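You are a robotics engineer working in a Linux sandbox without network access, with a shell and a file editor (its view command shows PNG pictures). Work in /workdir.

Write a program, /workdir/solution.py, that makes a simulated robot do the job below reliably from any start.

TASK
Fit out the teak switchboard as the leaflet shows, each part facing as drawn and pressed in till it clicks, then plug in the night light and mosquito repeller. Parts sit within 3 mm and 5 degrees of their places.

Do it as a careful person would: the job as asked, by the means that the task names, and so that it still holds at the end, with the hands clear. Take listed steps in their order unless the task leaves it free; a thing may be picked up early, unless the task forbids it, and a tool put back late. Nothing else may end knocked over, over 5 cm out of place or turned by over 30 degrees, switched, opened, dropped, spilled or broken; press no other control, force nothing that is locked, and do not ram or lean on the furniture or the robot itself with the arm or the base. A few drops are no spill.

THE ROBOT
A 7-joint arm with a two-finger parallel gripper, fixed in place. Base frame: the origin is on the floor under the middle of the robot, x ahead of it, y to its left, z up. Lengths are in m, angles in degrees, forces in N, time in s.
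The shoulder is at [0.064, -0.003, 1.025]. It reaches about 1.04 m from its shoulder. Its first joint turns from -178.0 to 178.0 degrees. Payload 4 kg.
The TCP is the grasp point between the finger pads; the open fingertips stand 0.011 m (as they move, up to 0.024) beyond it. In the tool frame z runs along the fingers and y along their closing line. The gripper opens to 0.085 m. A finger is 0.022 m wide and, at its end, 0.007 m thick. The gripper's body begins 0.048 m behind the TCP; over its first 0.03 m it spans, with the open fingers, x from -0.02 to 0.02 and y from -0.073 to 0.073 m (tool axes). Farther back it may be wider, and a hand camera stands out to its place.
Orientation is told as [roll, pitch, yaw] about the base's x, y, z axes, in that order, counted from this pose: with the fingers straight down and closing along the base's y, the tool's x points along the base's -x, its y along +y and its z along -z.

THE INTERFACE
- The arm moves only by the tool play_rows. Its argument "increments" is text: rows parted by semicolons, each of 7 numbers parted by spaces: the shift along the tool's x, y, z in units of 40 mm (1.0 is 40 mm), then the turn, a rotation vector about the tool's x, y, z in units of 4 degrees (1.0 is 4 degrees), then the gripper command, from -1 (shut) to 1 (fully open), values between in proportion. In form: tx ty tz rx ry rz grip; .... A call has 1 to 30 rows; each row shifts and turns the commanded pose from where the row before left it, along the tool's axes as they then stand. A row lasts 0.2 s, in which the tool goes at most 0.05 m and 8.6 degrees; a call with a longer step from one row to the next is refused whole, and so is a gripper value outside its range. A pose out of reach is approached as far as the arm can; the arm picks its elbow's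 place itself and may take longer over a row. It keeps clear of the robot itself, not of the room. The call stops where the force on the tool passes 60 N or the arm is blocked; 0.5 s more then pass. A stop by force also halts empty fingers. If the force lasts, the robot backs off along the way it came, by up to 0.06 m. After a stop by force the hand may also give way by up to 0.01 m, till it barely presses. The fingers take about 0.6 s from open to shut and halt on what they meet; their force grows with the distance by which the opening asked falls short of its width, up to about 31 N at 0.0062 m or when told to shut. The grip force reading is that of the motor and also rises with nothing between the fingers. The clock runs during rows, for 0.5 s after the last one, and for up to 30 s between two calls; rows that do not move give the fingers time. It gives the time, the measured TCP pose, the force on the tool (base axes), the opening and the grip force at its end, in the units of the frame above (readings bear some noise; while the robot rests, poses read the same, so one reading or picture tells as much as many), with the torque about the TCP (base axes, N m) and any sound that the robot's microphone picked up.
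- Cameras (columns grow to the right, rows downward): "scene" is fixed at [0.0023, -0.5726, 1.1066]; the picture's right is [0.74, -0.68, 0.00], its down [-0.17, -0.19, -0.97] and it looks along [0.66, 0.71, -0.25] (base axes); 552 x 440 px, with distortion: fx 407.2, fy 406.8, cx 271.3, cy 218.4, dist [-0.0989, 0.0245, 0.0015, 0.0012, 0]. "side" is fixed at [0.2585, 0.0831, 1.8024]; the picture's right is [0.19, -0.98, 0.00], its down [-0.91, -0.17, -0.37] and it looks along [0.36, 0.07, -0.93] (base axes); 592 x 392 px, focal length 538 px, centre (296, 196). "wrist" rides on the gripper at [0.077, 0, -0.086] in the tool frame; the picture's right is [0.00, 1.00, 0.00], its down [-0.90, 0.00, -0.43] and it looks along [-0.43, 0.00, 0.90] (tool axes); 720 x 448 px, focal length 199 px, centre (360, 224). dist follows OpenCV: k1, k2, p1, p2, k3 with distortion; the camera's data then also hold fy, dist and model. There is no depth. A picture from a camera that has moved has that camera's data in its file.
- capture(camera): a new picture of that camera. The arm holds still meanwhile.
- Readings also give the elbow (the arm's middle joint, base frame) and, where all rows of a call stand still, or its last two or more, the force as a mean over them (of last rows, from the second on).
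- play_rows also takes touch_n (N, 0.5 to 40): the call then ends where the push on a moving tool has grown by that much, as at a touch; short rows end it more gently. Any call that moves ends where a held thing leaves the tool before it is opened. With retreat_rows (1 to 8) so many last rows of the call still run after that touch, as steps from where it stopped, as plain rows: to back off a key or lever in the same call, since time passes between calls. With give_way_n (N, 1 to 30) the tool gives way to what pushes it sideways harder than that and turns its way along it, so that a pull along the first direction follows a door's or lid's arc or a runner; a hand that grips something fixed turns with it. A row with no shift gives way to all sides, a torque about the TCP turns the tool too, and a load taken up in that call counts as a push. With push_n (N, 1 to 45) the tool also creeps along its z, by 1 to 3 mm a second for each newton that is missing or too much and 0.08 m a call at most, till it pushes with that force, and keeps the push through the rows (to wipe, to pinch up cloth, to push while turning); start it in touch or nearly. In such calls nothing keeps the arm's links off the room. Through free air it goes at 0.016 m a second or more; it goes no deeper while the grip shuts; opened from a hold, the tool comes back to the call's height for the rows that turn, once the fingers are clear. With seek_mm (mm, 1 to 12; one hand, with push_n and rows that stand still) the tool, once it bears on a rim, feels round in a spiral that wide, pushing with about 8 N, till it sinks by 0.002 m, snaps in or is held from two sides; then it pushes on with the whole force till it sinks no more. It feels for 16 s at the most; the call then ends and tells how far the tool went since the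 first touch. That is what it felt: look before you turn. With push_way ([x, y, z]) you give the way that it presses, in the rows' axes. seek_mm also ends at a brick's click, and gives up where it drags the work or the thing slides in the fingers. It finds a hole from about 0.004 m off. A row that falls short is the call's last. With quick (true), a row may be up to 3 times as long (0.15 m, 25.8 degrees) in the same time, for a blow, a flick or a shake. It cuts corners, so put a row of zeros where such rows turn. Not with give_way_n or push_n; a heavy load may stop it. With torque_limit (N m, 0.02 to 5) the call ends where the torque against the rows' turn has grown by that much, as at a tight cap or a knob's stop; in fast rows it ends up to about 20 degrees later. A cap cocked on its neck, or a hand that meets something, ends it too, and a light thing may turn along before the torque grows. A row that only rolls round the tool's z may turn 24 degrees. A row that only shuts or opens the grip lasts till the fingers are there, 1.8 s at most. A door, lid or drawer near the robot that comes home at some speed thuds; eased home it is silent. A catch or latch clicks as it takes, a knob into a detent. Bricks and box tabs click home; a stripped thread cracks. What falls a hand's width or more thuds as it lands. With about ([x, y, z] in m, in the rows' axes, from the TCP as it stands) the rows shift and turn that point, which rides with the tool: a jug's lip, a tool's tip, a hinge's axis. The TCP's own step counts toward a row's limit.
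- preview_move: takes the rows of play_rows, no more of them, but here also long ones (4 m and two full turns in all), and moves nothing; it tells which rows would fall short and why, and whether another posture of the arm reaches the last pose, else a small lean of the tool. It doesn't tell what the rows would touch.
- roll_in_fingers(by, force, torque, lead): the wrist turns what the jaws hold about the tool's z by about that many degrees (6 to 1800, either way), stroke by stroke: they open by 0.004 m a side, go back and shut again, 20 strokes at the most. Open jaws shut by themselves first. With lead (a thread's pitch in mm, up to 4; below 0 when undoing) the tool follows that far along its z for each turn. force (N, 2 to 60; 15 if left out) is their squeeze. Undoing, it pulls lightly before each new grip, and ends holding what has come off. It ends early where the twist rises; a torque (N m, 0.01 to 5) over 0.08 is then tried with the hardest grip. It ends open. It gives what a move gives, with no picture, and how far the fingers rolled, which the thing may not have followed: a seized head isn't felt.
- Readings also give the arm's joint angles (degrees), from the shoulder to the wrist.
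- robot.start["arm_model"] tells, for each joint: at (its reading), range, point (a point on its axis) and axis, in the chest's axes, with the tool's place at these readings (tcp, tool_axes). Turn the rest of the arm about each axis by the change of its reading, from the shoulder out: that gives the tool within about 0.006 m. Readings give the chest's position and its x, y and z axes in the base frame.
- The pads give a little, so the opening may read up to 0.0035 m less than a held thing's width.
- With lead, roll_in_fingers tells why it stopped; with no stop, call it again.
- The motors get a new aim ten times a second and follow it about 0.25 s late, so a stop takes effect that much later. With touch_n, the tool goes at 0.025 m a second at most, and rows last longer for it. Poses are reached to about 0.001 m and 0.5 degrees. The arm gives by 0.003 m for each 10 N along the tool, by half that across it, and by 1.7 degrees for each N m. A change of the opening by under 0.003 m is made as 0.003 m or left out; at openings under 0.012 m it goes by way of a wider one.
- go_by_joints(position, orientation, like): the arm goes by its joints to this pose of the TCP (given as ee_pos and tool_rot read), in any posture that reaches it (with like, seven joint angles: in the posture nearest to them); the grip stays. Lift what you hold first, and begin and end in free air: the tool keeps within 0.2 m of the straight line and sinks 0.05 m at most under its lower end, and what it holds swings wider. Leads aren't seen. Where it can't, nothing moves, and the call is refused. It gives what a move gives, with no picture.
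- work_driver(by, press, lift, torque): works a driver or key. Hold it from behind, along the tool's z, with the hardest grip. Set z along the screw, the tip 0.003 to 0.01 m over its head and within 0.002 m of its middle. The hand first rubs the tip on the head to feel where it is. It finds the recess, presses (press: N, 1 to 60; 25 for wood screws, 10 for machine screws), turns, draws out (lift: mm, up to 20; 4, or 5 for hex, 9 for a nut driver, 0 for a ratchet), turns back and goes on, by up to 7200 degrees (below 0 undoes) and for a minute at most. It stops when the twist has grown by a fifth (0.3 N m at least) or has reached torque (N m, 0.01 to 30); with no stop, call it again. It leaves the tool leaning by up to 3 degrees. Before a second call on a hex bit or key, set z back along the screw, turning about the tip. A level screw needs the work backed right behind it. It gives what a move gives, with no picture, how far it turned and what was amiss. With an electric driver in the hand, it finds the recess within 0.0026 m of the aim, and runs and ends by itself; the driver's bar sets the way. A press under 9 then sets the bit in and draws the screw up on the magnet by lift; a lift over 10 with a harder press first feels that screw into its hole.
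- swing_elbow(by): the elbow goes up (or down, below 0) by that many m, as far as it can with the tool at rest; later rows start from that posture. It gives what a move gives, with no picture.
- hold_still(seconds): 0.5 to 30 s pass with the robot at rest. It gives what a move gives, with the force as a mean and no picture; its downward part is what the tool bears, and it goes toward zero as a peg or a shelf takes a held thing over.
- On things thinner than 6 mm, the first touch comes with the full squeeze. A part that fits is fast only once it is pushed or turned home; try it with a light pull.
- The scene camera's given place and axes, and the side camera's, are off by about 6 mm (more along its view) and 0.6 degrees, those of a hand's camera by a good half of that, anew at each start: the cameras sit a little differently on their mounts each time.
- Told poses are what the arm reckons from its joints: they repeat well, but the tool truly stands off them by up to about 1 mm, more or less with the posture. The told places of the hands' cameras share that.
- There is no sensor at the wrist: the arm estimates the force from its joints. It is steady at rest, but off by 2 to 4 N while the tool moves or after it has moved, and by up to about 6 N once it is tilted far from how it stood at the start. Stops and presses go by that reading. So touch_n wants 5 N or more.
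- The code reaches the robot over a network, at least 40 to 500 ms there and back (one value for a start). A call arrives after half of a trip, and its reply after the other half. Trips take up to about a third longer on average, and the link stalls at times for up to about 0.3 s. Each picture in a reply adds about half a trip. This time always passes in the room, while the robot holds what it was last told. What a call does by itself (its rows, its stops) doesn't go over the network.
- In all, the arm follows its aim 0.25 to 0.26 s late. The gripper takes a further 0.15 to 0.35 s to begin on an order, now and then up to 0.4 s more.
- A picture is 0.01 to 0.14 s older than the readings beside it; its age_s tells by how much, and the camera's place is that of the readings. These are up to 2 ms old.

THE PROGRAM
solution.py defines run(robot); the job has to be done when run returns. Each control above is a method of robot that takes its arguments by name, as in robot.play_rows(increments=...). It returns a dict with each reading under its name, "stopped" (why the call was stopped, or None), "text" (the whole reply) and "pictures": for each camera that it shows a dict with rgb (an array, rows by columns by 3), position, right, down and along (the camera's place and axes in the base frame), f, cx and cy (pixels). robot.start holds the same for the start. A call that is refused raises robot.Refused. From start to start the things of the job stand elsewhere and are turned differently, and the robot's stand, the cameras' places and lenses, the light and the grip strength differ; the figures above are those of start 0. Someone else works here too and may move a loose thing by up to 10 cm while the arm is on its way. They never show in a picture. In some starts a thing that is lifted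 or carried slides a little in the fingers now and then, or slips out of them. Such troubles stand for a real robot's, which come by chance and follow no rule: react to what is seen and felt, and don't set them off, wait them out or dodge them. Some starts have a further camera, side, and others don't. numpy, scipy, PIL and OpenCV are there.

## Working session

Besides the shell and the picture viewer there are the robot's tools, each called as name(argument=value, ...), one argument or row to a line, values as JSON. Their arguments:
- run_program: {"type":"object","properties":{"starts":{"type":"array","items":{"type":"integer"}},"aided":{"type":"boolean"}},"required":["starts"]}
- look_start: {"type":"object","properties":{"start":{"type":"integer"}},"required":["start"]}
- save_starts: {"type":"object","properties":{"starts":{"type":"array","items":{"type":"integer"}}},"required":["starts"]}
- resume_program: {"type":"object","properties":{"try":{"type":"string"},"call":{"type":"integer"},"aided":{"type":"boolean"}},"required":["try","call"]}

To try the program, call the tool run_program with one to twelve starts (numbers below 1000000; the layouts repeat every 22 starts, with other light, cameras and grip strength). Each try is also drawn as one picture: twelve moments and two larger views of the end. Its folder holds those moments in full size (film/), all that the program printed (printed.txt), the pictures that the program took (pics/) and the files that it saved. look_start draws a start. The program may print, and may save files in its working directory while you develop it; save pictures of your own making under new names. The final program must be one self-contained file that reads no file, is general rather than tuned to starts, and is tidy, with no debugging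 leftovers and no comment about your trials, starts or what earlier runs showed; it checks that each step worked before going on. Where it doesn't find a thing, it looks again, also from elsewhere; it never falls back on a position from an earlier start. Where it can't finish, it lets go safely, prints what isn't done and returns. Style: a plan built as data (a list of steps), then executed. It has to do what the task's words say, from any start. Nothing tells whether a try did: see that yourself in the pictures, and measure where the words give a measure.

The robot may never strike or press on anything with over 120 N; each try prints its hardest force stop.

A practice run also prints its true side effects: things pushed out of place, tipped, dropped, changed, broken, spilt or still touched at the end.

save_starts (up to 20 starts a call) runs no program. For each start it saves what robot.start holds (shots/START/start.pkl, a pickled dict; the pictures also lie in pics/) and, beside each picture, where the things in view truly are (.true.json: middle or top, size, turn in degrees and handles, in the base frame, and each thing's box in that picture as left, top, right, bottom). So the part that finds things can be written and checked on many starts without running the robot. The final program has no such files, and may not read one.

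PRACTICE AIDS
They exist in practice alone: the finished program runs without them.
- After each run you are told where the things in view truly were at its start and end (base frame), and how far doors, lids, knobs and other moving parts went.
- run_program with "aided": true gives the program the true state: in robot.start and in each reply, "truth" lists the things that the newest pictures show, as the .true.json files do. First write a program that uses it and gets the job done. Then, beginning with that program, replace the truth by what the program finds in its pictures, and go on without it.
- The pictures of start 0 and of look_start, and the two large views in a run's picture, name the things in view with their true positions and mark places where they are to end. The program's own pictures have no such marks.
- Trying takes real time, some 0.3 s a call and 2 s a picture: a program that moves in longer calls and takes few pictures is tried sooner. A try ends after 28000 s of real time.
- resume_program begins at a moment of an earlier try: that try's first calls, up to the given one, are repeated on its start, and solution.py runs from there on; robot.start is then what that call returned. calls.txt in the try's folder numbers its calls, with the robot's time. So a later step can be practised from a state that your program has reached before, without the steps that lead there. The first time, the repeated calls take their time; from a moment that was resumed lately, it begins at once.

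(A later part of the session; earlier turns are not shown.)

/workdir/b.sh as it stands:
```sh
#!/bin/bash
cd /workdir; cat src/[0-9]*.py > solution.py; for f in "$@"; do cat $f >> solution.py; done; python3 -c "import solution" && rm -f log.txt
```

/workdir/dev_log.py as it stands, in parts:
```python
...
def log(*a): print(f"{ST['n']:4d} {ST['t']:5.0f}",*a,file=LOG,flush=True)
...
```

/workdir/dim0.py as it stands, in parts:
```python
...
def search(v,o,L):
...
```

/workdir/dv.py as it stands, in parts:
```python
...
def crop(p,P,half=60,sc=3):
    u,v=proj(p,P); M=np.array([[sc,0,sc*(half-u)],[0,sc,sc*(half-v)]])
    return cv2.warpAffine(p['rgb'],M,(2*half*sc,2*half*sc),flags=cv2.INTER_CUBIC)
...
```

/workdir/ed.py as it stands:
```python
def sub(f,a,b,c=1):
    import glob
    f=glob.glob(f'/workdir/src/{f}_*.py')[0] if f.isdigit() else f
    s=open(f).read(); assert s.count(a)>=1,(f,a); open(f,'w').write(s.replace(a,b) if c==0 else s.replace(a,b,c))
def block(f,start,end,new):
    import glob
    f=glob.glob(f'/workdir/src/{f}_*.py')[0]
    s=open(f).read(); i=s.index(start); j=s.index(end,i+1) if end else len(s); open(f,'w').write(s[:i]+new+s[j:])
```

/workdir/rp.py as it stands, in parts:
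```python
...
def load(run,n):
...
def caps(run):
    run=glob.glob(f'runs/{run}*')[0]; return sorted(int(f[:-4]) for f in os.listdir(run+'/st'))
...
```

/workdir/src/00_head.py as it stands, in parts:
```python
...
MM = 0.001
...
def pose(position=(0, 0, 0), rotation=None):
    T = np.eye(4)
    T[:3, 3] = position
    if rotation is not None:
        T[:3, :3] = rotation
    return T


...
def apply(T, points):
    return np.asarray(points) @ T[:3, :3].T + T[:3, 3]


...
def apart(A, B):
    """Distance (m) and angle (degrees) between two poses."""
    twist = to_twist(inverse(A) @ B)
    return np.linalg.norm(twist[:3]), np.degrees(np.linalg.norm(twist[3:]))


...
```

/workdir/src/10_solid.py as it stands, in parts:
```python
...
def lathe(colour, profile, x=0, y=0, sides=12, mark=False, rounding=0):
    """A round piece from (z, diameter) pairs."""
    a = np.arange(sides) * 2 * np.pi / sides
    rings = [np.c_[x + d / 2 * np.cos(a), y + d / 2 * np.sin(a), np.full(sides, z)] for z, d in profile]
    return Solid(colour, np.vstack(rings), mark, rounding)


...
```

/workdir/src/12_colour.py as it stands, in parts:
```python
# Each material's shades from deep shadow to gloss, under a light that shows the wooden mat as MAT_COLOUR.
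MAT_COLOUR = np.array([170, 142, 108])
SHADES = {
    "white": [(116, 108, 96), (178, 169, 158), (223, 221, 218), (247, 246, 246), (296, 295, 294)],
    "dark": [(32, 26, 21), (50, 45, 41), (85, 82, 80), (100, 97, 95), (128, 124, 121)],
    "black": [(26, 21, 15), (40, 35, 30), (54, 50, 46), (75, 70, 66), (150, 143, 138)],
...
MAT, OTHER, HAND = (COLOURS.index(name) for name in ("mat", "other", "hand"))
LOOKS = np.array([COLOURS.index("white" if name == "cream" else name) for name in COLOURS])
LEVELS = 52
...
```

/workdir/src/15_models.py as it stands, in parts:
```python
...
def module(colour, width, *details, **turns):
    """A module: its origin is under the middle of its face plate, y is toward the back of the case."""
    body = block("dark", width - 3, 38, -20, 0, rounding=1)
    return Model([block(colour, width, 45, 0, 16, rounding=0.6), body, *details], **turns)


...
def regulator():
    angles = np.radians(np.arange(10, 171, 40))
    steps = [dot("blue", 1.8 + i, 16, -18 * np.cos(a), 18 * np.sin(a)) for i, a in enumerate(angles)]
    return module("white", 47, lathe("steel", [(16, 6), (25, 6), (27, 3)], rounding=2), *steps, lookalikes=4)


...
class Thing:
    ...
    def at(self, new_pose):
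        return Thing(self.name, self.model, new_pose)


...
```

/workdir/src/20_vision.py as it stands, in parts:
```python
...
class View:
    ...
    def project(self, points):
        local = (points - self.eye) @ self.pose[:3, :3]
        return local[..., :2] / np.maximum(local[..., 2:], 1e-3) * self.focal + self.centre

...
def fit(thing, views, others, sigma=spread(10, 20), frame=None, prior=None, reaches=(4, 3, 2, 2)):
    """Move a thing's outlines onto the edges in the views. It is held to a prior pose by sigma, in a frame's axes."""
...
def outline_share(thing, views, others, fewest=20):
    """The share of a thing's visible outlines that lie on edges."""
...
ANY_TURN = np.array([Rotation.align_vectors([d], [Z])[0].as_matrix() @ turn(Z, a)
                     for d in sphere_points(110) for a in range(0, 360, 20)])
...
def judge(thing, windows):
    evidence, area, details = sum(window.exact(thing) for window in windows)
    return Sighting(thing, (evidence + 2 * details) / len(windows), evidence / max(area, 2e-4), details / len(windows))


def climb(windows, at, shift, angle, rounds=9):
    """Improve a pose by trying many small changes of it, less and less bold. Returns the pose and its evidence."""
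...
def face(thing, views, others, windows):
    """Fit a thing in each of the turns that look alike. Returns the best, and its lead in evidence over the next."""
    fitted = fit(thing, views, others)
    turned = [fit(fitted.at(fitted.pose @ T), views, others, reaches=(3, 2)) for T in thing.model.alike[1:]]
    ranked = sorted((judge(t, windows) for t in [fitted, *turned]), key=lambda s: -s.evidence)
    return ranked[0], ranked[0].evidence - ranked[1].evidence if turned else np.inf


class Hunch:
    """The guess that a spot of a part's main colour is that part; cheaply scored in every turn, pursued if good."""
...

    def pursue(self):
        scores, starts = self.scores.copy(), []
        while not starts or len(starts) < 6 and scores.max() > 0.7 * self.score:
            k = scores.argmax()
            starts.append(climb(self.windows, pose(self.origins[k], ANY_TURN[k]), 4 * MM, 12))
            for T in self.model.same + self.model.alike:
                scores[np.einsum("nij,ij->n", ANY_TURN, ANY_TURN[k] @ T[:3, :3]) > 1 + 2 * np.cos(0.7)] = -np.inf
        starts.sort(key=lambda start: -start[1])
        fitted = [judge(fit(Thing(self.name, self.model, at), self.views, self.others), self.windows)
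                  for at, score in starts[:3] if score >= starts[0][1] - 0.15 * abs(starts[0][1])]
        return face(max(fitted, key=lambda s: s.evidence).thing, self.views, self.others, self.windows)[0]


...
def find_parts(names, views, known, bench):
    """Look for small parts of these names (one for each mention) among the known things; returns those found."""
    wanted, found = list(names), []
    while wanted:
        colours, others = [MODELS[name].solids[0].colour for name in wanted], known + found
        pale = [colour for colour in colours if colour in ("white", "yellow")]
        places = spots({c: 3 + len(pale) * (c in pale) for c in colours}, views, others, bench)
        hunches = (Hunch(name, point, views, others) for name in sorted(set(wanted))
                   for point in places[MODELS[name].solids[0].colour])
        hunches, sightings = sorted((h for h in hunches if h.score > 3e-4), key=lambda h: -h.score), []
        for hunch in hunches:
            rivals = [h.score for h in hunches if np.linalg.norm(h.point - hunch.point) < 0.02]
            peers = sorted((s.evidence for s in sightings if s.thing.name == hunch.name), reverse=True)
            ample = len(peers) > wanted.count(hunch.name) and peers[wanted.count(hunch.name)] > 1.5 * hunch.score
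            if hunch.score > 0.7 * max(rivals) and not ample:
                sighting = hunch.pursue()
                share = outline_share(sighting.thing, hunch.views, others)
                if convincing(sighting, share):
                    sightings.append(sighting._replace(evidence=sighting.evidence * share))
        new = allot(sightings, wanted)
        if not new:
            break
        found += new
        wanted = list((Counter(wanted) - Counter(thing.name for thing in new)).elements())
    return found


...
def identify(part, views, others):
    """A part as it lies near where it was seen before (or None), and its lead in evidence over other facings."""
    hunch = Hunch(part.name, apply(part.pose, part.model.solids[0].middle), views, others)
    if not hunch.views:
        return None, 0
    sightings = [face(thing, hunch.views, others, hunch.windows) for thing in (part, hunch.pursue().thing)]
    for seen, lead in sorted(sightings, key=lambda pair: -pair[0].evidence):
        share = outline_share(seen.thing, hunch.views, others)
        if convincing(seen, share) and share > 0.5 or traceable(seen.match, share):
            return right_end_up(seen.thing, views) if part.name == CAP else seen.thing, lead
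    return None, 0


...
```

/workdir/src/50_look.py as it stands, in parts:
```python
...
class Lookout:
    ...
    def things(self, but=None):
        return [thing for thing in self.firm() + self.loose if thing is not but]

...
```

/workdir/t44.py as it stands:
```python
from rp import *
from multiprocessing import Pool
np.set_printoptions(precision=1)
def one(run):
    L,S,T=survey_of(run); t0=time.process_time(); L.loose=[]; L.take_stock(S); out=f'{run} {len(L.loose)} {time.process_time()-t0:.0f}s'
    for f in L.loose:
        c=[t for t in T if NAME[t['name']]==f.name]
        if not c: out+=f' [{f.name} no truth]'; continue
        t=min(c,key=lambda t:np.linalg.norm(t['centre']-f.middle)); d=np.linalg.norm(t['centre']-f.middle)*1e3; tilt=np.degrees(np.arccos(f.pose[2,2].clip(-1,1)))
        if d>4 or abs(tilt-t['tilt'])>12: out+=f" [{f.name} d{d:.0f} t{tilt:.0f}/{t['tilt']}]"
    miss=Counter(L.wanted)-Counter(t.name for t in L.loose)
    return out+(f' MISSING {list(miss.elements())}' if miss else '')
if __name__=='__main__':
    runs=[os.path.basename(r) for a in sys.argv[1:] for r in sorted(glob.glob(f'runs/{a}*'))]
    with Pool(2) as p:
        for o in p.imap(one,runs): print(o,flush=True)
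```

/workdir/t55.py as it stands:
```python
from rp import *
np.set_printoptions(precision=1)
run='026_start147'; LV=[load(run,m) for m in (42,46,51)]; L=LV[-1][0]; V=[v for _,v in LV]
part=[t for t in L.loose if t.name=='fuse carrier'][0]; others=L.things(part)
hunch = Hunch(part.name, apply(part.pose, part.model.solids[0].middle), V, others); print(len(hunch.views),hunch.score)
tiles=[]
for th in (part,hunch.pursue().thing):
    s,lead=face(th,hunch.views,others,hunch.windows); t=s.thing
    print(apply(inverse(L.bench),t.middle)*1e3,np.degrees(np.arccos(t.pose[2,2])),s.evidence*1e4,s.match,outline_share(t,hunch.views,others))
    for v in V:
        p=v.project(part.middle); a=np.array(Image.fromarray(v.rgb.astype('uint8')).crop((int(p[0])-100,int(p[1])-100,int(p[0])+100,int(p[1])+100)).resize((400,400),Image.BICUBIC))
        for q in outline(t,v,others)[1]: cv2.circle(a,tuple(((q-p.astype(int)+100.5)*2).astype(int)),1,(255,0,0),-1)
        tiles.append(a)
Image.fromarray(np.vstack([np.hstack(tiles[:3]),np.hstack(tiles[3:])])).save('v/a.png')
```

```bash
cd /workdir && export OMP_NUM_THREADS=1 OPENBLAS_NUM_THREADS=1 && cp -r src bak/src_0845 && python3 - <<'E'
from ed import *
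sub('12','''    "white": [(116, 108, 96), (178, 169, 158), (223, 221, 218), (247, 246, 246), (296, 295, 294)],
''','''    "white": [(112, 97, 79), (178, 163, 145), (222, 211, 197), (243, 239, 233), (296, 295, 294), (232, 231, 229),
              (178, 169, 158), (116, 108, 96)],
    "silver": [(112, 102, 88), (150, 148, 144), (195, 201, 205), (228, 234, 238), (290, 291, 292)],
''')
sub('12','"white" if name == "cream" else name','"white" if name in ("silver", "cream") else name')
sub('12',"# Each material's shades from deep shadow to gloss, under","# The shades that each material runs through between shadow and gloss, under")
sub('15','return module("white", 47, lathe("steel"','return module("silver", 47, lathe("steel"')
sub('20','if colour in ("white", "yellow")]','if colour in ("white", "silver", "yellow")]')
E
python3 t55.py; time python3 t61.py
```

```text
3 0.0018581817717250539
[-155.4  135.2  -32.1] 26.44588878856133 17.40530847588892 1.8597082407818863 0.45514950166112955
[-159.1  134.5  -35.7] 44.12416953977616 19.18532271982994 1.9925101523323507 0.5635179153094463
rocker             n 96 wrong 1 match min 2.7 p10 3.2 med 3.5 score min 20.1
fuse module        n 28 wrong 0 match min 1.5 p10 2.4 med 2.9 score min 4.0
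fan regulator      n 15 wrong 0 match min 3.3 p10 3.4 med 3.5 score min 57.3
two-pin socket     n 22 wrong 0 match min 1.7 p10 2.3 med 2.8 score min 6.4
three-pin socket   n 16 wrong 0 match min 2.9 p10 3.2 med 3.5 score min 50.7
fuse carrier       n 28 wrong 0 match min 2.2 p10 2.4 med 2.9 score min 11.6
night light        n 20 wrong 1 match min 2.6 p10 2.8 med 2.9 score min 23.4
mosquito repeller  n 25 wrong 0 match min 2.5 p10 2.6 med 3.0 score min 27.3
[('t38', 631, 'night ', 7), ('142', 198, 'rocker', 180)]
real	2m52.239s
user	5m33.111s
sys	0m4.305s
```

```bash
cd /workdir && export OMP_NUM_THREADS=1 OPENBLAS_NUM_THREADS=1 && time timeout 570 python3 t44.py 021 022 024 025
```

```text
021_start34 14 47s
021_start35 14 44s [regulator cap d1 t179/0]
021_start42 14 53s [regulator cap d1 t177/0]
021_start45 14 38s [two-pin socket d6 t87/85] [regulator cap d1 t179/0]
021_start50 14 39s [regulator cap d1 t179/0]
021_start51 14 48s
022_start38 14 39s
022_start39 14 41s [regulator cap d1 t178/0]
022_start46 14 41s [regulator cap d1 t179/0]
022_start47 14 47s [regulator cap d1 t74/0]
022_start52 14 45s [regulator cap d3 t101/0]
022_start56 14 47s
022_start67 14 49s [two-pin socket d5 t88/85]
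022_start73 14 48s [mosquito repeller d10 t90/90]
024_start114 14 51s [regulator cap d1 t77/0]
025_start132 14 46s [regulator cap d1 t179/0]
025_start133 14 45s [two-pin socket d7 t90/85] [regulator cap d1 t177/0]
025_start137 14 52s [regulator cap d3 t179/0]
025_start141 14 41s
025_start142 14 47s [mosquito repeller d8 t91/90] [regulator cap d1 t180/0]
025_start143 14 50s [regulator cap d2 t177/0]
025_start146 14 44s [regulator cap d1 t179/0]
025_start147 14 41s
real	9m8.707s
user	17m47.685s
sys	0m3.271s
```

```bash
cd /workdir && export OMP_NUM_THREADS=1 OPENBLAS_NUM_THREADS=1 && grep -h -A1 "lead" runs/02[1245]_*/log.txt | grep -v "^--" | paste - - | grep inspect | sed -E 's/.*lead ([^ ]+) share ([^\t]+)\t.*inspect ([a-z-]+ ?[a-z]*) \[.*/\3;\1;\2/' | python3 -c "
import sys,collections,numpy as np
D=collections.defaultdict(list)
for l in sys.stdin:
    n,a,b=l.strip().split(';'); D[n].append((float(a),float(b)))
for n,v in D.items(): v=np.array(v); print(n,len(v),'share',np.sort(v[:,1])[:6],np.median(v[:,1]),'lead',np.sort(v[:,0])[:6])
"; awk '$1==198' runs/025_start142/log.txt | cut -c1-170; cat > t62.py <<'E'
from rp import *
np.set_printoptions(precision=1)
run='025_start142'; c=caps(run); k=c.index(198); V=[load(run,m)[1] for m in c[k-2:k+1]]; L=load(run,c[k+1])[0]; th=L.loose[0]; others=L.things(th)
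h=Hunch(th.name,apply(th.pose,th.model.solids[0].middle),V,others); s,lead=face(th,h.views,others,h.windows); print(apart(s.thing.pose,th.pose),lead*1e5,s.details*1e5)
tiles=[]
for v in V:
    p=v.project(th.middle); tiles.append(np.array(Image.fromarray(v.rgb.astype('uint8')).crop((int(p[0])-75,int(p[1])-75,int(p[0])+75,int(p[1])+75)).resize((300,300),Image.BICUBIC)))
Image.fromarray(np.hstack(tiles)).save('v/a.png')
E
python3 t62.py
```

```text
rocker 151 share [0.51 0.53 0.54 0.54 0.55 0.55] 0.81 lead [0.  0.  0.1 0.1 0.1 0.1]
fuse module 38 share [0.68 0.75 0.76 0.8  0.8  0.82] 0.86 lead [inf inf inf inf inf inf]
indicator 39 share [0.62 0.65 0.66 0.68 0.7  0.7 ] 0.76 lead [inf inf inf inf inf inf]
fan regulator 21 share [0.64 0.65 0.71 0.73 0.76 0.78] 0.82 lead [45.5 51.5 56.2 65.1 68.2 76.2]
two-pin socket 33 share [0.79 0.8  0.81 0.82 0.83 0.83] 0.89 lead [inf inf inf inf inf inf]
three-pin socket 23 share [0.78 0.8  0.8  0.82 0.83 0.83] 0.87 lead [ 11.3  14.6  79.7  84.   95.4 115.9]
regulator cap 36 share [0.59 0.71 0.73 0.77 0.77 0.78] 0.855 lead [inf inf inf inf inf inf]
fuse carrier 43 share [0.78 0.81 0.81 0.81 0.83 0.83] 0.91 lead [inf inf inf inf inf inf]
night light 27 share [0.66 0.68 0.68 0.7  0.73 0.73] 0.8 lead [inf inf inf inf inf inf]
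mosquito repeller 31 share [0.72 0.73 0.75 0.75 0.76 0.78] 0.83 lead [ 0.6 13.2 16.4 18.1 32.3 52.2]
 198   438     lead 0.1 share 0.83
 198   438 inspect rocker [ 125. -220.  -37.] moved [  0.3 179. ] ERR [-0.  -0.2 -0.1] tilt 173.8/175 yaw 3.3/-177.0 False
 198   438 plan 27.7 w 38 c 2.0 y [0. 1. 0.] 40 > 54 stage [ 380. -140.  -33.] ptilt 86
(np.float64(4.730317384896839e-05), np.float64(0.013321263037342367)) 0.025324224317817973 0.0
```

View /workdir/v/a.png

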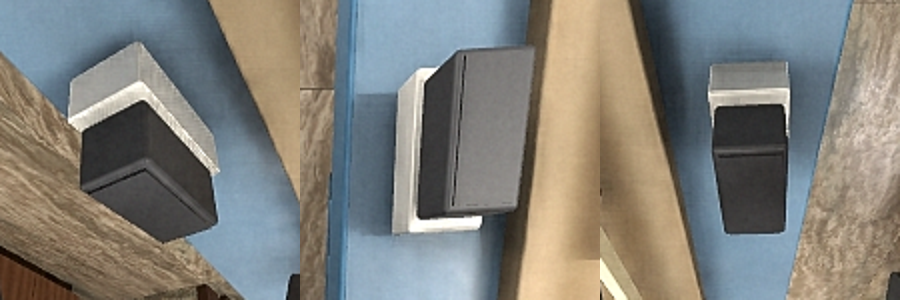

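```bash
cd /workdir && export OMP_NUM_THREADS=1 OPENBLAS_NUM_THREADS=1 && cat > t63.py <<'E'
from rp import *
np.set_printoptions(precision=1)
run='026_start147'; LV=[load(run,m) for m in (42,46,51)]; L=LV[-1][0]; V=[v for _,v in LV]
part=[t for t in L.loose if t.name=='fuse carrier'][0]; others=L.things(part)
true=[t for t in load(run,105)[0].loose if t.name=='fuse carrier'][0]
p=apply(part.pose, part.model.solids[0].middle); print('offset',(apply(true.pose,part.model.solids[0].middle)-p)*1e3)
h = Hunch(part.name, p, V, others)
ang=np.array([min(apart(pose(rotation=R),pose(rotation=(true.pose@T)[:3,:3]))[1] for T in part.model.same) for R in ANY_TURN])
k=np.flatnonzero(ang<20); print('best',h.score*1e4,'near true',h.scores[k].max()*1e4,'rank',np.sum(h.scores>h.scores[k].max()))
print('true rough',climb(h.windows,true.pose,0.001,2,3)[1]*1e4, judge(true,h.windows)[1:])
scores=h.scores.copy()
for i in range(10):
    k=scores.argmax(); at,sc=climb(h.windows,pose(h.origins[k],ANY_TURN[k]),4*MM,12); f=fit(part.at(at),h.views,others); s=judge(f,h.windows)
    print(round(ang[k]),round(scores[k]*1e4,1),round(sc*1e4,1),'fit',round(min(apart(f.pose,true.pose@T)[1] for T in part.model.same)),round(s.evidence*1e4,1),round(outline_share(f,h.views,others),2))
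    for T in h.model.same + h.model.alike: scores[np.einsum("nij,ij->n", ANY_TURN, ANY_TURN[k] @ T[:3, :3]) > 1 + 2 * np.cos(0.7)] = -np.inf
E
python3 t63.py
```

```text
offset [  2.7  -0.7 -11.2]
best 18.581817717250537 near true 15.186277732948179 rank 62
true rough 22.619277401954655 (np.float64(0.0027199544977366645), np.float64(2.1964594596982217), np.float64(0.0002667946993497175))
117 18.6 19.9 fit 124 17.1 0.4
114 18.3 20.3 fit 120 17.6 0.52
166 17.8 19.6 fit 162 15.4 0.47
73 17.5 20.1 fit 72 16.9 0.58
75 17.1 21.9 fit 65 19.4 0.51
96 17.1 20.1 fit 114 17.8 0.45
24 16.4 22.2 fit 2 29.1 0.82
144 16.1 19.2 fit 134 15.3 0.35
140 15.9 20.3 fit 120 17.7 0.55
108 15.1 19.9 fit 115 17.5 0.45
```

```bash
cd /workdir && export OMP_NUM_THREADS=1 OPENBLAS_NUM_THREADS=1 && python3 - <<'E'
from ed import *
sub('20','def pursue(self):','def pursue(self, most=8):')
sub('20','len(starts) < 6 and','len(starts) < most and')
sub('20','for thing in (part, hunch.pursue().thing)]','for thing in (part, hunch.pursue(16).thing)]')
E
python3 t55.py; cp -r src bak/src_0905; ./b.sh dev_log.py
```

```text
3 0.0018581817717250539
[-155.4  135.2  -32.1] 26.44588878856133 17.40530847588892 1.8597082407818863 0.45514950166112955
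[-161.4  129.   -33. ] 101.79157033856008 28.565211436645928 2.2580673881327624 0.8091106290672451
```

run_program(
  starts=[169,172,173,175,156,157,160,161],
  aided=true,
)

```text
start 169: the program ran to its end; ended at 1781 s after 763 calls; force stops 0; side effects: none; picture: runs/027_start169/film.png
truly, at the start (base frame, m): rocker module middle [0.46, 0.455, 0.758], turned 115.0 degrees; rocker module middle [0.567, 0.52, 0.767], turned 0.0 degrees; rocker module middle [0.665, 0.003, 0.758], turned -72.0 degrees; rocker module middle [0.529, -0.19, 0.758], turned -82.0 degrees; fuse module middle [0.58, 0.46, 0.758], turned 120.0 degrees; indicator module middle [0.506, 0.392, 0.758], turned -156.0 degrees; fan regulator module middle [0.509, 0.549, 0.77], turned -125.0 degrees; two-pin module middle [0.408, 0.002, 0.752], turned 180.0 degrees; three-pin module middle [0.508, -0.067, 0.765], turned -84.0 degrees; cover frame middle [0.487, 0.19, 0.761], turned -90.0 degrees; porcelain fuse carrier middle [0.745, 0.35, 0.758], turned -58.0 degrees; regulator cap middle [0.553, -0.243, 0.756], turned 108.0 degrees; night light middle [0.659, -0.055, 0.782], turned -90.0 degrees; mosquito repeller middle [0.708, -0.136, 0.767], turned -24.0 degrees
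truly, at the end (base frame, m): rocker module middle [0.617, 0.24, 0.791], turned -90.0 degrees; rocker module middle [0.617, 0.164, 0.791], turned -90.0 degrees; rocker module middle [0.617, 0.112, 0.791], turned -91.0 degrees; rocker module middle [0.617, 0.266, 0.791], turned -90.0 degrees; fuse module middle [0.617, 0.318, 0.789], turned -90.0 degrees; indicator module middle [0.618, 0.292, 0.79], turned -90.0 degrees; fan regulator module middle [0.617, 0.202, 0.795], turned -90.0 degrees; two-pin module middle [0.617, 0.138, 0.789], turned -90.0 degrees; three-pin module middle [0.617, 0.074, 0.789], turned -90.0 degrees; cover frame middle [0.617, 0.19, 0.797], turned 90.0 degrees; porcelain fuse carrier middle [0.618, 0.318, 0.812], turned -90.0 degrees; regulator cap middle [0.617, 0.202, 0.816], turned 40.0 degrees; night light middle [0.618, 0.138, 0.826], turned 90.0 degrees; mosquito repeller middle [0.617, 0.074, 0.818], turned -90.0 degrees; teak switch case middle [0.617, 0.19, 0.769], turned -90.0 degrees; switchboard work board middle [0.597, 0.19, 0.749], turned -90.0 degrees
cover frame: the cover frame slipped out of the fingers

start 172: the program ran to its end; ended at 1771 s after 763 calls; force stops 0; side effects: none; picture: runs/027_start172/film.png
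truly, at the start (base frame, m): rocker module middle [0.511, 0.31, 0.758], turned -176.0 degrees; rocker module middle [0.549, 0.325, 0.758], turned -3.0 degrees; rocker module middle [0.568, -0.214, 0.758], turned -174.0 degrees; rocker module middle [0.691, 0.017, 0.758], turned 180.0 degrees; fuse module middle [0.601, 0.287, 0.758], turned 114.0 degrees; indicator module middle [0.52, 0.238, 0.758], turned 35.0 degrees; fan regulator module middle [0.477, 0.39, 0.77], turned -90.0 degrees; two-pin module middle [0.409, -0.091, 0.753], turned -164.0 degrees; three-pin module middle [0.435, -0.163, 0.765], turned -79.0 degrees; cover frame middle [0.487, 0.04, 0.761], turned -90.0 degrees; porcelain fuse carrier middle [0.746, 0.325, 0.758], turned 141.0 degrees; regulator cap middle [0.585, -0.362, 0.756], turned -56.0 degrees; night light middle [0.659, -0.205, 0.782], turned -90.0 degrees; mosquito repeller middle [0.698, -0.352, 0.767], turned -172.0 degrees; teak switch case middle [0.617, 0.04, 0.769], turned -90.0 degrees; switchboard work board middle [0.597, 0.04, 0.749], turned -90.0 degrees
truly, at the end (base frame, m): rocker module middle [0.618, -0.038, 0.791], turned -90.0 degrees; rocker module middle [0.618, 0.116, 0.791], turned -90.0 degrees; rocker module middle [0.618, 0.09, 0.791], turned -90.0 degrees; rocker module middle [0.618, 0.014, 0.791], turned -90.0 degrees; fuse module middle [0.618, 0.168, 0.789], turned -90.0 degrees; indicator module middle [0.618, 0.142, 0.79], turned 90.0 degrees; fan regulator module middle [0.618, 0.052, 0.795], turned -90.0 degrees; two-pin module middle [0.618, -0.012, 0.789], turned -91.0 degrees; three-pin module middle [0.618, -0.076, 0.789], turned -90.0 degrees; cover frame middle [0.618, 0.04, 0.797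], turned 90.0 degrees; porcelain fuse carrier middle [0.619, 0.168, 0.812], turned 90.0 degrees; regulator cap middle [0.618, 0.052, 0.816], turned -113.0 degrees; night light middle [0.618, -0.012, 0.826], turned 89.0 degrees; mosquito repeller middle [0.618, -0.076, 0.818], turned -90.0 degrees; teak switch case middle [0.618, 0.04, 0.769], turned -90.0 degrees; switchboard work board middle [0.597, 0.04, 0.749], turned -90.0 degrees

start 173: the program ran to its end; ended at 1763 s after 716 calls; force stops 0; side effects: none; picture: runs/027_start173/film.png
truly, at the start (base frame, m): rocker module middle [0.613, 0.364, 0.758], turned 180.0 degrees; rocker module middle [0.566, 0.462, 0.758], turned -124.0 degrees; rocker module middle [0.527, -0.135, 0.767], turned -90.0 degrees; rocker module middle [0.657, -0.275, 0.758], turned -14.0 degrees; fuse module middle [0.647, 0.452, 0.758], turned -65.0 degrees; indicator module middle [0.569, 0.363, 0.758], turned 10.0 degrees; fan regulator module middle [0.529, 0.529, 0.77], turned 55.0 degrees; two-pin module middle [0.619, -0.102, 0.758], turned 66.0 degrees; three-pin module middle [0.437, -0.136, 0.757], turned 101.0 degrees; cover frame middle [0.537, 0.14, 0.761], turned -90.0 degrees; porcelain fuse carrier middle [0.781, 0.424, 0.758], turned 77.0 degrees; regulator cap middle [0.599, -0.179, 0.756], turned 26.0 degrees; night light middle [0.709, -0.105, 0.782], turned -90.0 degrees; mosquito repeller middle [0.766, -0.194, 0.767], turned -99.0 degrees
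truly, at the end (base frame, m): rocker module middle [0.667, 0.114, 0.791], turned -90.0 degrees; rocker module middle [0.667, 0.19, 0.791], turned -90.0 degrees; rocker module middle [0.667, 0.062, 0.791], turned -90.0 degrees; rocker module middle [0.667, 0.216, 0.791], turned -89.0 degrees; fuse module middle [0.667, 0.268, 0.789], turned -90.0 degrees; indicator module middle [0.667, 0.242, 0.79], turned -90.0 degrees; fan regulator module middle [0.667, 0.152, 0.794], turned -90.0 degrees; two-pin module middle [0.667, 0.088, 0.789], turned 91.0 degrees; three-pin module middle [0.667, 0.024, 0.789], turned -90.0 degrees; cover frame middle [0.667, 0.14, 0.797], turned 90.0 degrees; porcelain fuse carrier middle [0.668, 0.268, 0.812], turned -90.0 degrees; regulator cap middle [0.667, 0.152, 0.816], turned -49.0 degrees; night light middle [0.667, 0.087, 0.826], turned -89.0 degrees; mosquito repeller middle [0.667, 0.025, 0.818], turned -90.0 degrees; teak switch case middle [0.667, 0.14, 0.769], turned -90.0 degrees; switchboard work board middle [0.647, 0.14, 0.749], turned -90.0 degrees

start 175: the program ran to its end; ended at 1823 s after 717 calls; force stops 0; side effects: none; picture: runs/027_start175/film.png
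truly, at the start (base frame, m): rocker module middle [0.518, 0.323, 0.758], turned 96.0 degrees; rocker module middle [0.594, 0.275, 0.758], turned -109.0 degrees; rocker module middle [0.431, -0.127, 0.758], turned 2.0 degrees; rocker module middle [0.714, 0.001, 0.758], turned -150.0 degrees; fuse module middle [0.74, 0.095, 0.758], turned -44.0 degrees; indicator module middle [0.501, 0.235, 0.758], turned 23.0 degrees; fan regulator module middle [0.509, 0.393, 0.77], turned -6.0 degrees; two-pin module middle [0.498, -0.175, 0.758], turned -97.0 degrees; three-pin module middle [0.579, -0.225, 0.765], turned -151.0 degrees; cover frame middle [0.487, 0.04, 0.761], turned -90.0 degrees; porcelain fuse carrier middle [0.746, 0.226, 0.758], turned -50.0 degrees; regulator cap middle [0.431, -0.355, 0.756], turned -124.0 degrees; night light middle [0.659, -0.205, 0.782], turned -90.0 degrees; mosquito repeller middle [0.753, -0.316, 0.767], turned -165.0 degrees; teak switch case middle [0.617, 0.04, 0.769], turned -90.0 degrees; switchboard work board middle [0.597, 0.04, 0.749], turned -90.0 degrees
truly, at the end (base frame, m): rocker module middle [0.617, 0.09, 0.791], turned -89.0 degrees; rocker module middle [0.617, 0.014, 0.791], turned -90.0 degrees; rocker module middle [0.617, 0.116, 0.791], turned -90.0 degrees; rocker module middle [0.617, -0.038, 0.791], turned -91.0 degrees; fuse module middle [0.617, 0.168, 0.789], turned 90.0 degrees; indicator module middle [0.617, 0.142, 0.79], turned -90.0 degrees; fan regulator module middle [0.617, 0.052, 0.794], turned -90.0 degrees; two-pin module middle [0.617, -0.012, 0.789], turned 89.0 degrees; three-pin module middle [0.616, -0.076, 0.789], turned -90.0 degrees; cover frame middle [0.617, 0.04, 0.797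], turned 90.0 degrees; porcelain fuse carrier middle [0.618, 0.168, 0.812], turned 90.0 degrees; regulator cap middle [0.617, 0.052, 0.816], turned -81.0 degrees; night light middle [0.617, -0.012, 0.826], turned 89.0 degrees; mosquito repeller middle [0.616, -0.076, 0.818], turned -89.0 degrees; teak switch case middle [0.617, 0.04, 0.769], turned -90.0 degrees; switchboard work board middle [0.597, 0.04, 0.749], turned -90.0 degrees

start 156: the program ran to its end; ended at 1997 s after 778 calls; force stops 0; side effects: none; picture: runs/027_start156/film.png
truly, at the start (base frame, m): rocker module middle [0.452, 0.4, 0.758], turned -81.0 degrees; rocker module middle [0.529, 0.339, 0.758], turned 102.0 degrees; rocker module middle [0.529, -0.114, 0.758], turned -116.0 degrees; rocker module middle [0.477, -0.281, 0.758], turned -52.0 degrees; fuse module middle [0.644, 0.232, 0.758], turned 147.0 degrees; indicator module middle [0.539, 0.398, 0.758], turned -111.0 degrees; fan regulator module middle [0.422, 0.511, 0.77], turned 20.0 degrees; two-pin module middle [0.45, -0.08, 0.758], turned -27.0 degrees; three-pin module middle [0.357, -0.074, 0.76], turned -54.0 degrees; cover frame middle [0.437, 0.14, 0.761], turned -90.0 degrees; porcelain fuse carrier middle [0.623, 0.455, 0.758], turned 112.0 degrees; regulator cap middle [0.526, -0.212, 0.756], turned -27.0 degrees; night light middle [0.633, -0.052, 0.761], turned 143.0 degrees; mosquito repeller middle [0.642, -0.251, 0.767], turned -31.0 degrees; teak switch case middle [0.567, 0.14, 0.769], turned -90.0 degrees; switchboard work board middle [0.547, 0.14, 0.749], turned -90.0 degrees
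truly, at the end (base frame, m): rocker module middle [0.567, 0.062, 0.791], turned -90.0 degrees; rocker module middle [0.567, 0.19, 0.791], turned -90.0 degrees; rocker module middle [0.567, 0.114, 0.791], turned -90.0 degrees; rocker module middle [0.567, 0.216, 0.791], turned -90.0 degrees; fuse module middle [0.567, 0.268, 0.789], turned 90.0 degrees; indicator module middle [0.567, 0.242, 0.79], turned -90.0 degrees; fan regulator module middle [0.567, 0.152, 0.794], turned -90.0 degrees; two-pin module middle [0.567, 0.088, 0.789], turned 90.0 degrees; three-pin module middle [0.567, 0.024, 0.789], turned -90.0 degrees; cover frame middle [0.567, 0.14, 0.797], turned 90.0 degrees; porcelain fuse carrier middle [0.568, 0.268, 0.812], turned -90.0 degrees; regulator cap middle [0.567, 0.152, 0.816], turned -93.0 degrees; night light middle [0.568, 0.088, 0.826], turned -90.0 degrees; mosquito repeller middle [0.567, 0.024, 0.818], turned -91.0 degrees; teak switch case middle [0.567, 0.14, 0.769], turned -90.0 degrees; switchboard work board middle [0.547, 0.14, 0.749], turned -90.0 degrees

start 157: the program ran to its end; ended at 1715 s after 701 calls; force stops 0; side effects: none; picture: runs/027_start157/film.png
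truly, at the start (base frame, m): rocker module middle [0.579, 0.367, 0.758], turned 63.0 degrees; rocker module middle [0.548, 0.489, 0.758], turned -177.0 degrees; rocker module middle [0.405, -0.166, 0.752], turned -180.0 degrees; rocker module middle [0.545, -0.23, 0.758], turned -25.0 degrees; fuse module middle [0.609, 0.466, 0.758], turned 108.0 degrees; indicator module middle [0.506, 0.3, 0.758], turned 42.0 degrees; fan regulator module middle [0.504, 0.419, 0.77], turned 166.0 degrees; two-pin module middle [0.524, -0.11, 0.758], turned 10.0 degrees; three-pin module middle [0.585, -0.136, 0.765], turned 134.0 degrees; cover frame middle [0.487, 0.09, 0.761], turned -90.0 degrees; porcelain fuse carrier middle [0.714, 0.32, 0.758], turned 47.0 degrees; regulator cap middle [0.447, -0.255, 0.756], turned -33.0 degrees; night light middle [0.657, -0.106, 0.761], turned -4.0 degrees; mosquito repeller middle [0.694, -0.288, 0.767], turned -82.0 degrees; teak switch case middle [0.617, 0.09, 0.769], turned -90.0 degrees; switchboard work board middle [0.597, 0.09, 0.749], turned -90.0 degrees
truly, at the end (base frame, m): rocker module middle [0.617, 0.14, 0.791], turned -91.0 degrees; rocker module middle [0.617, 0.064, 0.791], turned -89.0 degrees; rocker module middle [0.617, 0.012, 0.791], turned -90.0 degrees; rocker module middle [0.617, 0.166, 0.791], turned -90.0 degrees; fuse module middle [0.617, 0.218, 0.789], turned -90.0 degrees; indicator module middle [0.617, 0.192, 0.79], turned 90.0 degrees; fan regulator module middle [0.617, 0.102, 0.794], turned -90.0 degrees; two-pin module middle [0.617, 0.038, 0.789], turned 90.0 degrees; three-pin module middle [0.617, -0.026, 0.789], turned -90.0 degrees; cover frame middle [0.617, 0.09, 0.797], turned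 90.0 degrees; porcelain fuse carrier middle [0.618, 0.218, 0.812], turned -90.0 degrees; regulator cap middle [0.617, 0.102, 0.816], turned -94.0 degrees; night light middle [0.618, 0.039, 0.826], turned 90.0 degrees; mosquito repeller middle [0.617, -0.026, 0.818], turned -90.0 degrees; teak switch case middle [0.617, 0.09, 0.769], turned -90.0 degrees; switchboard work board middle [0.597, 0.09, 0.749], turned -90.0 degrees

start 160: the program ran to its end; ended at 2008 s after 767 calls; force stops 0; side effects: none; picture: runs/027_start160/film.png
truly, at the start (base frame, m): rocker module middle [0.527, 0.365, 0.767], turned -90.0 degrees; rocker module middle [0.636, 0.4, 0.758], turned 27.0 degrees; rocker module middle [0.558, -0.18, 0.758], turned 39.0 degrees; rocker module middle [0.634, -0.333, 0.758], turned -174.0 degrees; fuse module middle [0.595, 0.094, 0.758], turned -3.0 degrees; indicator module middle [0.593, 0.467, 0.758], turned -167.0 degrees; fan regulator module middle [0.595, 0.305, 0.77], turned -34.0 degrees; two-pin module middle [0.465, -0.074, 0.754], turned -171.0 degrees; three-pin module middle [0.436, -0.153, 0.757], turned 89.0 degrees; cover frame middle [0.537, 0.09, 0.761], turned -90.0 degrees; porcelain fuse carrier middle [0.682, 0.293, 0.758], turned 70.0 degrees; regulator cap middle [0.625, -0.237, 0.756], turned -5.0 degrees; night light middle [0.66, -0.177, 0.761], turned -88.0 degrees; mosquito repeller middle [0.699, -0.303, 0.767], turned -117.0 degrees; teak switch case middle [0.667, 0.09, 0.769], turned -90.0 degrees; switchboard work board middle [0.647, 0.09, 0.749], turned -90.0 degrees
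truly, at the end (base frame, m): rocker module middle [0.667, 0.012, 0.791], turned -90.0 degrees; rocker module middle [0.667, 0.14, 0.791], turned -91.0 degrees; rocker module middle [0.667, 0.166, 0.791], turned -91.0 degrees; rocker module middle [0.667, 0.064, 0.791], turned -90.0 degrees; fuse module middle [0.667, 0.218, 0.789], turned -90.0 degrees; indicator module middle [0.668, 0.192, 0.79], turned -90.0 degrees; fan regulator module middle [0.668, 0.102, 0.795], turned -90.0 degrees; two-pin module middle [0.667, 0.038, 0.789], turned -90.0 degrees; three-pin module middle [0.667, -0.026, 0.789], turned -90.0 degrees; cover frame middle [0.667, 0.09, 0.797], turned 90.0 degrees; porcelain fuse carrier middle [0.668, 0.218, 0.812], turned -90.0 degrees; regulator cap middle [0.668, 0.102, 0.816], turned -73.0 degrees; night light middle [0.668, 0.038, 0.826], turned 90.0 degrees; mosquito repeller middle [0.667, -0.026, 0.818], turned -90.0 degrees; teak switch case middle [0.667, 0.09, 0.769], turned -90.0 degrees; switchboard work board middle [0.647, 0.09, 0.749], turned -90.0 degrees

start 161: the program ran to its end; ended at 1879 s after 800 calls; force stops 0; side effects: none; picture: runs/027_start161/film.png
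truly, at the start (base frame, m): rocker module middle [0.559, 0.346, 0.758], turned -9.0 degrees; rocker module middle [0.667, 0.47, 0.767], turned 0.0 degrees; rocker module middle [0.614, -0.128, 0.758], turned 6.0 degrees; rocker module middle [0.68, -0.148, 0.758], turned 146.0 degrees; fuse module middle [0.686, 0.36, 0.758], turned -4.0 degrees; indicator module middle [0.649, 0.537, 0.758], turned 126.0 degrees; fan regulator module middle [0.577, 0.49, 0.77], turned -90.0 degrees; two-pin module middle [0.503, -0.022, 0.75], turned 170.0 degrees; three-pin module middle [0.694, -0.075, 0.765], turned 41.0 degrees; cover frame middle [0.587, 0.14, 0.761], turned -90.0 degrees; porcelain fuse carrier middle [0.705, 0.432, 0.758], turned -175.0 degrees; regulator cap middle [0.505, 0.093, 0.748], turned 76.0 degrees; night light middle [0.759, -0.105, 0.782], turned -90.0 degrees; mosquito repeller middle [0.832, -0.211, 0.767], turned -40.0 degrees; teak switch case middle [0.717, 0.14, 0.769], turned -90.0 degrees; switchboard work board middle [0.697, 0.14, 0.749], turned -90.0 degrees
truly, at the end (base frame, m): rocker module middle [0.717, 0.114, 0.791], turned -90.0 degrees; rocker module middle [0.717, 0.062, 0.791], turned -90.0 degrees; rocker module middle [0.717, 0.216, 0.791], turned -90.0 degrees; rocker module middle [0.717, 0.19, 0.792], turned -89.0 degrees; fuse module middle [0.717, 0.268, 0.789], turned -90.0 degrees; indicator module middle [0.717, 0.242, 0.79], turned -90.0 degrees; fan regulator module middle [0.717, 0.152, 0.795], turned -90.0 degrees; two-pin module middle [0.717, 0.088, 0.789], turned -90.0 degrees; three-pin module middle [0.717, 0.024, 0.789], turned -90.0 degrees; cover frame middle [0.717, 0.14, 0.797], turned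 90.0 degrees; porcelain fuse carrier middle [0.705, 0.432, 0.758], turned -175.0 degrees; regulator cap middle [0.596, 0.121, 0.76], turned 30.0 degrees; night light middle [0.759, -0.105, 0.782], turned -90.0 degrees; mosquito repeller middle [0.832, -0.211, 0.767], turned -38.0 degrees; teak switch case middle [0.717, 0.14, 0.769], turned -90.0 degrees; switchboard work board middle [0.697, 0.14, 0.749], turned -90.0 degrees
Stopped: the regulator cap could not be fitted. Not done: regulator cap, fuse carrier, night light, mosquito repeller.
```

```bash
cd /workdir; awk '/FITTED cover/{f=1} f' runs/027_start161/log.txt | grep -v "board True\|  off \|swing\|REFUSED\|lead\|picked" | cut -c1-150 | head -24; echo; awk '/FITTED three/{f=1} /FITTED cover/{f=0} f' runs/027_start169/log.txt | grep -v "board True\|  off \|swing\|REFUSED\|lead" | cut -c1-190 | head -14
```

```text
 524  1172 FITTED cover frame ERR [ 0.6  0.6 -0.3] tilt 0.0/0 yaw -89.9/90.0 real 1222 cpu 194 pics 112
 533  1189 inspect regulator cap [  46. -211.  -43.] moved [ 18.1 177.6] ERR [ 0.8  0.6 -0.6] tilt 91.9/90 yaw 166.8/76.0 True
 533  1189 plan 25.9 w 26 c 2.0 y [ 0. -1.  0.] 2 > 0 stage [  12. -115.  -31.] ptilt 90
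 541  1214     held d [-0.2  0.1  0.1] [-0.  -0.1 -0. ] true d [-0.7  0.1 -0.3] sh 0.78 ERR [ 0.2  0.5 -0.5] tilt 90.3/89 yaw -104.6/148.0
 544  1220 let go [  12.8 -115.9  -31.4  110.3  -29.6  110.6] False
 551  1235 inspect regulator cap [  21. -120.  -31.] moved [0.7 1.7] ERR [-0.   0.3 -0.6] tilt 91.0/90 yaw -121.1/149.0 True
 551  1235 plan 25.9 w 26 c 2.0 y [ 0. -1.  0.] 1 > 0 stage [  28. -116.  -31.] ptilt 90
 559  1259     held d [0.2 0.  0.1] [-0.  -0.1 -0. ] true d [-0.   0.3 -0.8] sh 0.75 ERR [ 0.4 -0.1 -0.9] tilt 89.8/89 yaw -87.3/30.0
 562  1266 let go [  28.4 -116.3  -31.1   23.2  -87.5   23.2] False
 570  1285 inspect regulator cap [  21. -121.  -31.] moved [1.4 4.7] ERR [ 0.3 -0.2 -0.6] tilt 94.3/90 yaw 118.5/30.0 True
 570  1285 plan 25.9 w 26 c 2.0 y [ 0. -1.  0.] 4 > 0 stage [  12. -115.  -31.] ptilt 90
 580  1315     held d [-0.1  0.1  0.1] [-0.  -0.1 -0. ] true d [-0.8  0.2 -0.5] sh 0.66 ERR [ 0.3  0.7 -0.7] tilt 90.0/86 yaw 160.1/149.0
 583  1321 let go [  13.2 -116.   -31.4  110.4  -29.2  110.4] False
 590  1336 inspect regulator cap [  21. -121.  -31.] moved [1.2 2. ] ERR [ 0.3  0.8 -0.4] tilt 91.9/90 yaw -119.9/151.0 True
 590  1336 plan 25.9 w 26 c 2.0 y [ 0. -1.  0.] 2 > 0 stage [  28. -116.  -31.] ptilt 90
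 599  1365     held d [0.1 0.  0.2] [-0. -0. -0.] true d [-0.1  0.8 -1.4] sh 0.9 ERR [ 0.8  0.2 -1.6] tilt 89.9/89 yaw -111.9/30.0
 602  1371 let go [  28.6 -115.2  -31.7   23.4  -88.1   23.6] False
 610  1391 inspect regulator cap [  20. -120.  -31.] moved [0.4 1.1] ERR [ 0.7 -0.3 -0.6] tilt 89.2/90 yaw -59.6/30.0 True
 610  1391 plan 25.9 w 26 c 2.0 y [ 0. -1.  0.] 1 > 0 stage [  12. -115.  -31.] ptilt 90
 619  1417     held d [0.2 0.1 0.1] [ 0.  -0.1 -0.1] true d [-0.2 -0.2 -1.2] sh 0.88 ERR [ 0.4  0.3 -1.3] tilt 90.1/91 yaw -157.2/150.0
 622  1424 let go [  13.  -116.6  -31.8  110.5  -29.8  110.3] False
 629  1440 inspect regulator cap [  19. -121.  -31.] moved [1. 1.] ERR [ 0.2  0.5 -0.5] tilt 90.6/90 yaw -120.9/149.0 True
 629  1440 plan 25.9 w 26 c 2.0 y [ 0. -1.  0.] 1 > 0 stage [  28. -116.  -31.] ptilt 90
 637  1466     held d [-0.2  0.1  0.2] [-0.  -0.1 -0. ] true d [-0.6  0.5 -0.6] sh 0.93 ERR [ 0.6 -0.1 -0.8] tilt 89.8/89 yaw -23.3/29.0

 472  1101 FITTED three-pin socket ERR [1.4 0.1 0.9] tilt 0.0/0 yaw -89.8/-90.0 real 1167 cpu 213 pics 112
 479  1113 inspect cover frame [  -1. -129.  -32.] moved [1.5 0.4] ERR [ 1.6  0.8 -0.9] tilt 0.4/0 yaw 89.8/-90.0 True
 479  1113 plan 1.8 w 59 c 0.9 y [ 0. -1.  0.] 0 > 0 final [ 0. -0.  0.] ptilt 0
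 485  1128   STOP play_rows stopped in row 8: the held thing left the tool; the commanded pose is now the measured one [0.1, -0.1, 0.6]
 485  1128 picked 22.1 refit [-0.2  0.5  0.6  0.9 -0.   0.2] short [-0.3  0.   1.3]
 490  1140 TROUBLE the cover frame slipped out of the fingers
 519  1190 survey {'afresh': False} 5 5
 525  1220 inspect cover frame [  -5. -130.  -31.] moved [0.6 0.7] ERR [ 1.1 -0.3 -0. ] tilt 0.5/0 yaw 89.7/-90.0 True
 525  1220 plan 1.8 w 59 c 0.9 y [ 0. -1.  0.] 1 > 0 final [0. 0. 0.] ptilt 0
 531  1232 picked 58.2 refit [-0.  -0.1 -0.2 -0.3  0.1 -0.1] short [-0.2  0.   0.3]
 536  1244     held d [ 0.5 -0.2  5.8] [-0.2  4.1  0.1] true d [0.2 0.8 6.2] sh 0.72 ERR [ 1.  -0.4  0.4] tilt 4.1/4 yaw -90.4/90.0
 538  1247     held d [ 0.4 -0.2  5.7] [-0.   4.3  0. ] true d [0.8 0.7 6.3] sh 0.72 ERR [0.9 0.4 0.7] tilt 0.3/0 yaw -89.8/90.0
 541  1253     held d [ 0.1 -0.2  5.8] [-0.1  4.5  0. ] true d [0.8 0.1 6.9] sh 0.71 ERR [0.3 0.6 1.1] tilt 0.2/0 yaw -90.2/90.0
 543  1257     held d [ 0.4 -0.2  5.7] [-0.1  4.4  0. ] true d [0.1 0.6 5.9] sh 0.73 ERR [ 0.7 -0.2  0.3] tilt 0.3/0 yaw -89.8/90.0
```

```bash
cd /workdir && grep -B1 -A1 "left the tool" runs/0[12][0-9]_*/log.txt | grep -v "^--" | cut -c6-150 | grep -v "STOP" | sed 's/log.txt//' | cut -c1-110; python3 - <<'E'
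import glob,re,numpy as np
for f in sorted(glob.glob('runs/02[1-7]*/log.txt')):
    prev=0;k=0;name=''
    for l in open(f):
        if 'inspect' in l: name=l[20:30]
        if 'picked' in l: prev=0;k=0
        m=re.search(r'held d.*true d \[(.*?)\]',l)
        if m:
            d=np.linalg.norm(np.array(m[1].split(),float)); k+=1
            if d>prev+3.5: print(f[5:-8],l[:4],name,'look',k,round(d,1))
            prev=d
E
```

```text
016_start22/- 313   743   heard thud
016_start22/: 313   743 TROUBLE the arm was stopped: stopped in row 2: the held thing left the tool; the comma
016_start22/- 316   756 TROUBLE the fuse module slipped out of the fingers
016_start33/- 277   649 picked 44.8 refit [-0.   0.  -0.   0.   0.1  0. ] short [0.1 0.  0.3]
016_start33/: 279   653 TROUBLE the arm was stopped: stopped in row 13: the held thing left the tool; the comm
016_start33/- 282   664 TROUBLE the fuse module slipped out of the fingers
021_start45/- 229   583   heard snap
021_start45/- 230   583 touch -0.2
022_start52/- 538  1239 touch 0.6
022_start52/- 544  1254 touch 0.6
024_start114/- 176   423   heard snap
024_start114/- 177   424 touch 0.8
025_start137/- 322   704   heard snap
025_start137/- 323   706 touch 1.5
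025_start141/- 479  1187   heard pop
025_start141/- 480  1188 touch 1.1
027_start169/- 479  1113 plan 1.8 w 59 c 0.9 y [ 0. -1.  0.] 0 > 0 final [ 0. -0.  0.] ptilt 0
027_start169/- 485  1128 picked 22.1 refit [-0.2  0.5  0.6  0.9 -0.   0.2] short [-0.3  0.   1.3]
021_start34  340 ndicator [ look 1 3.6
021_start35  314 ndicator [ look 1 4.3
021_start35  338 an regulat look 1 5.2
021_start42   97 ocker [ 22 look 1 4.6
021_start42  506 over frame look 1 4.5
021_start45  119 ocker [399 look 1 4.7
021_start51  360 ocker [ 26 look 27 22.7
021_start51  367 ocker [ 26 look 28 27.3
022_start47  314 ndicator [ look 4 5.8
025_start132   95 ocker [ 26 look 1 15.2
025_start132  263 ocker [ 32 look 1 6.2
025_start133  207 ocker [400 look 1 4.0
025_start133  750 osquito re look 1 5.2
025_start137  300 ocker [ 34 look 1 4.0
025_start137  421 ndicator [ look 1 4.0
027_start160  141 ocker [ 38 look 1 5.0
027_start161   77 ocker [ 26 look 1 4.5
027_start161  191 ocker [-20 look 1 4.2
027_start169  222 ocker [187 look 1 3.6
027_start169  308 use module look 1 3.9
027_start169  536 over frame look 1 6.3
027_start169  713 osquito re look 1 3.5
027_start172  213 ocker [ 23 look 1 15.2
027_start172  489 wo-pin soc look 1 4.5
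```

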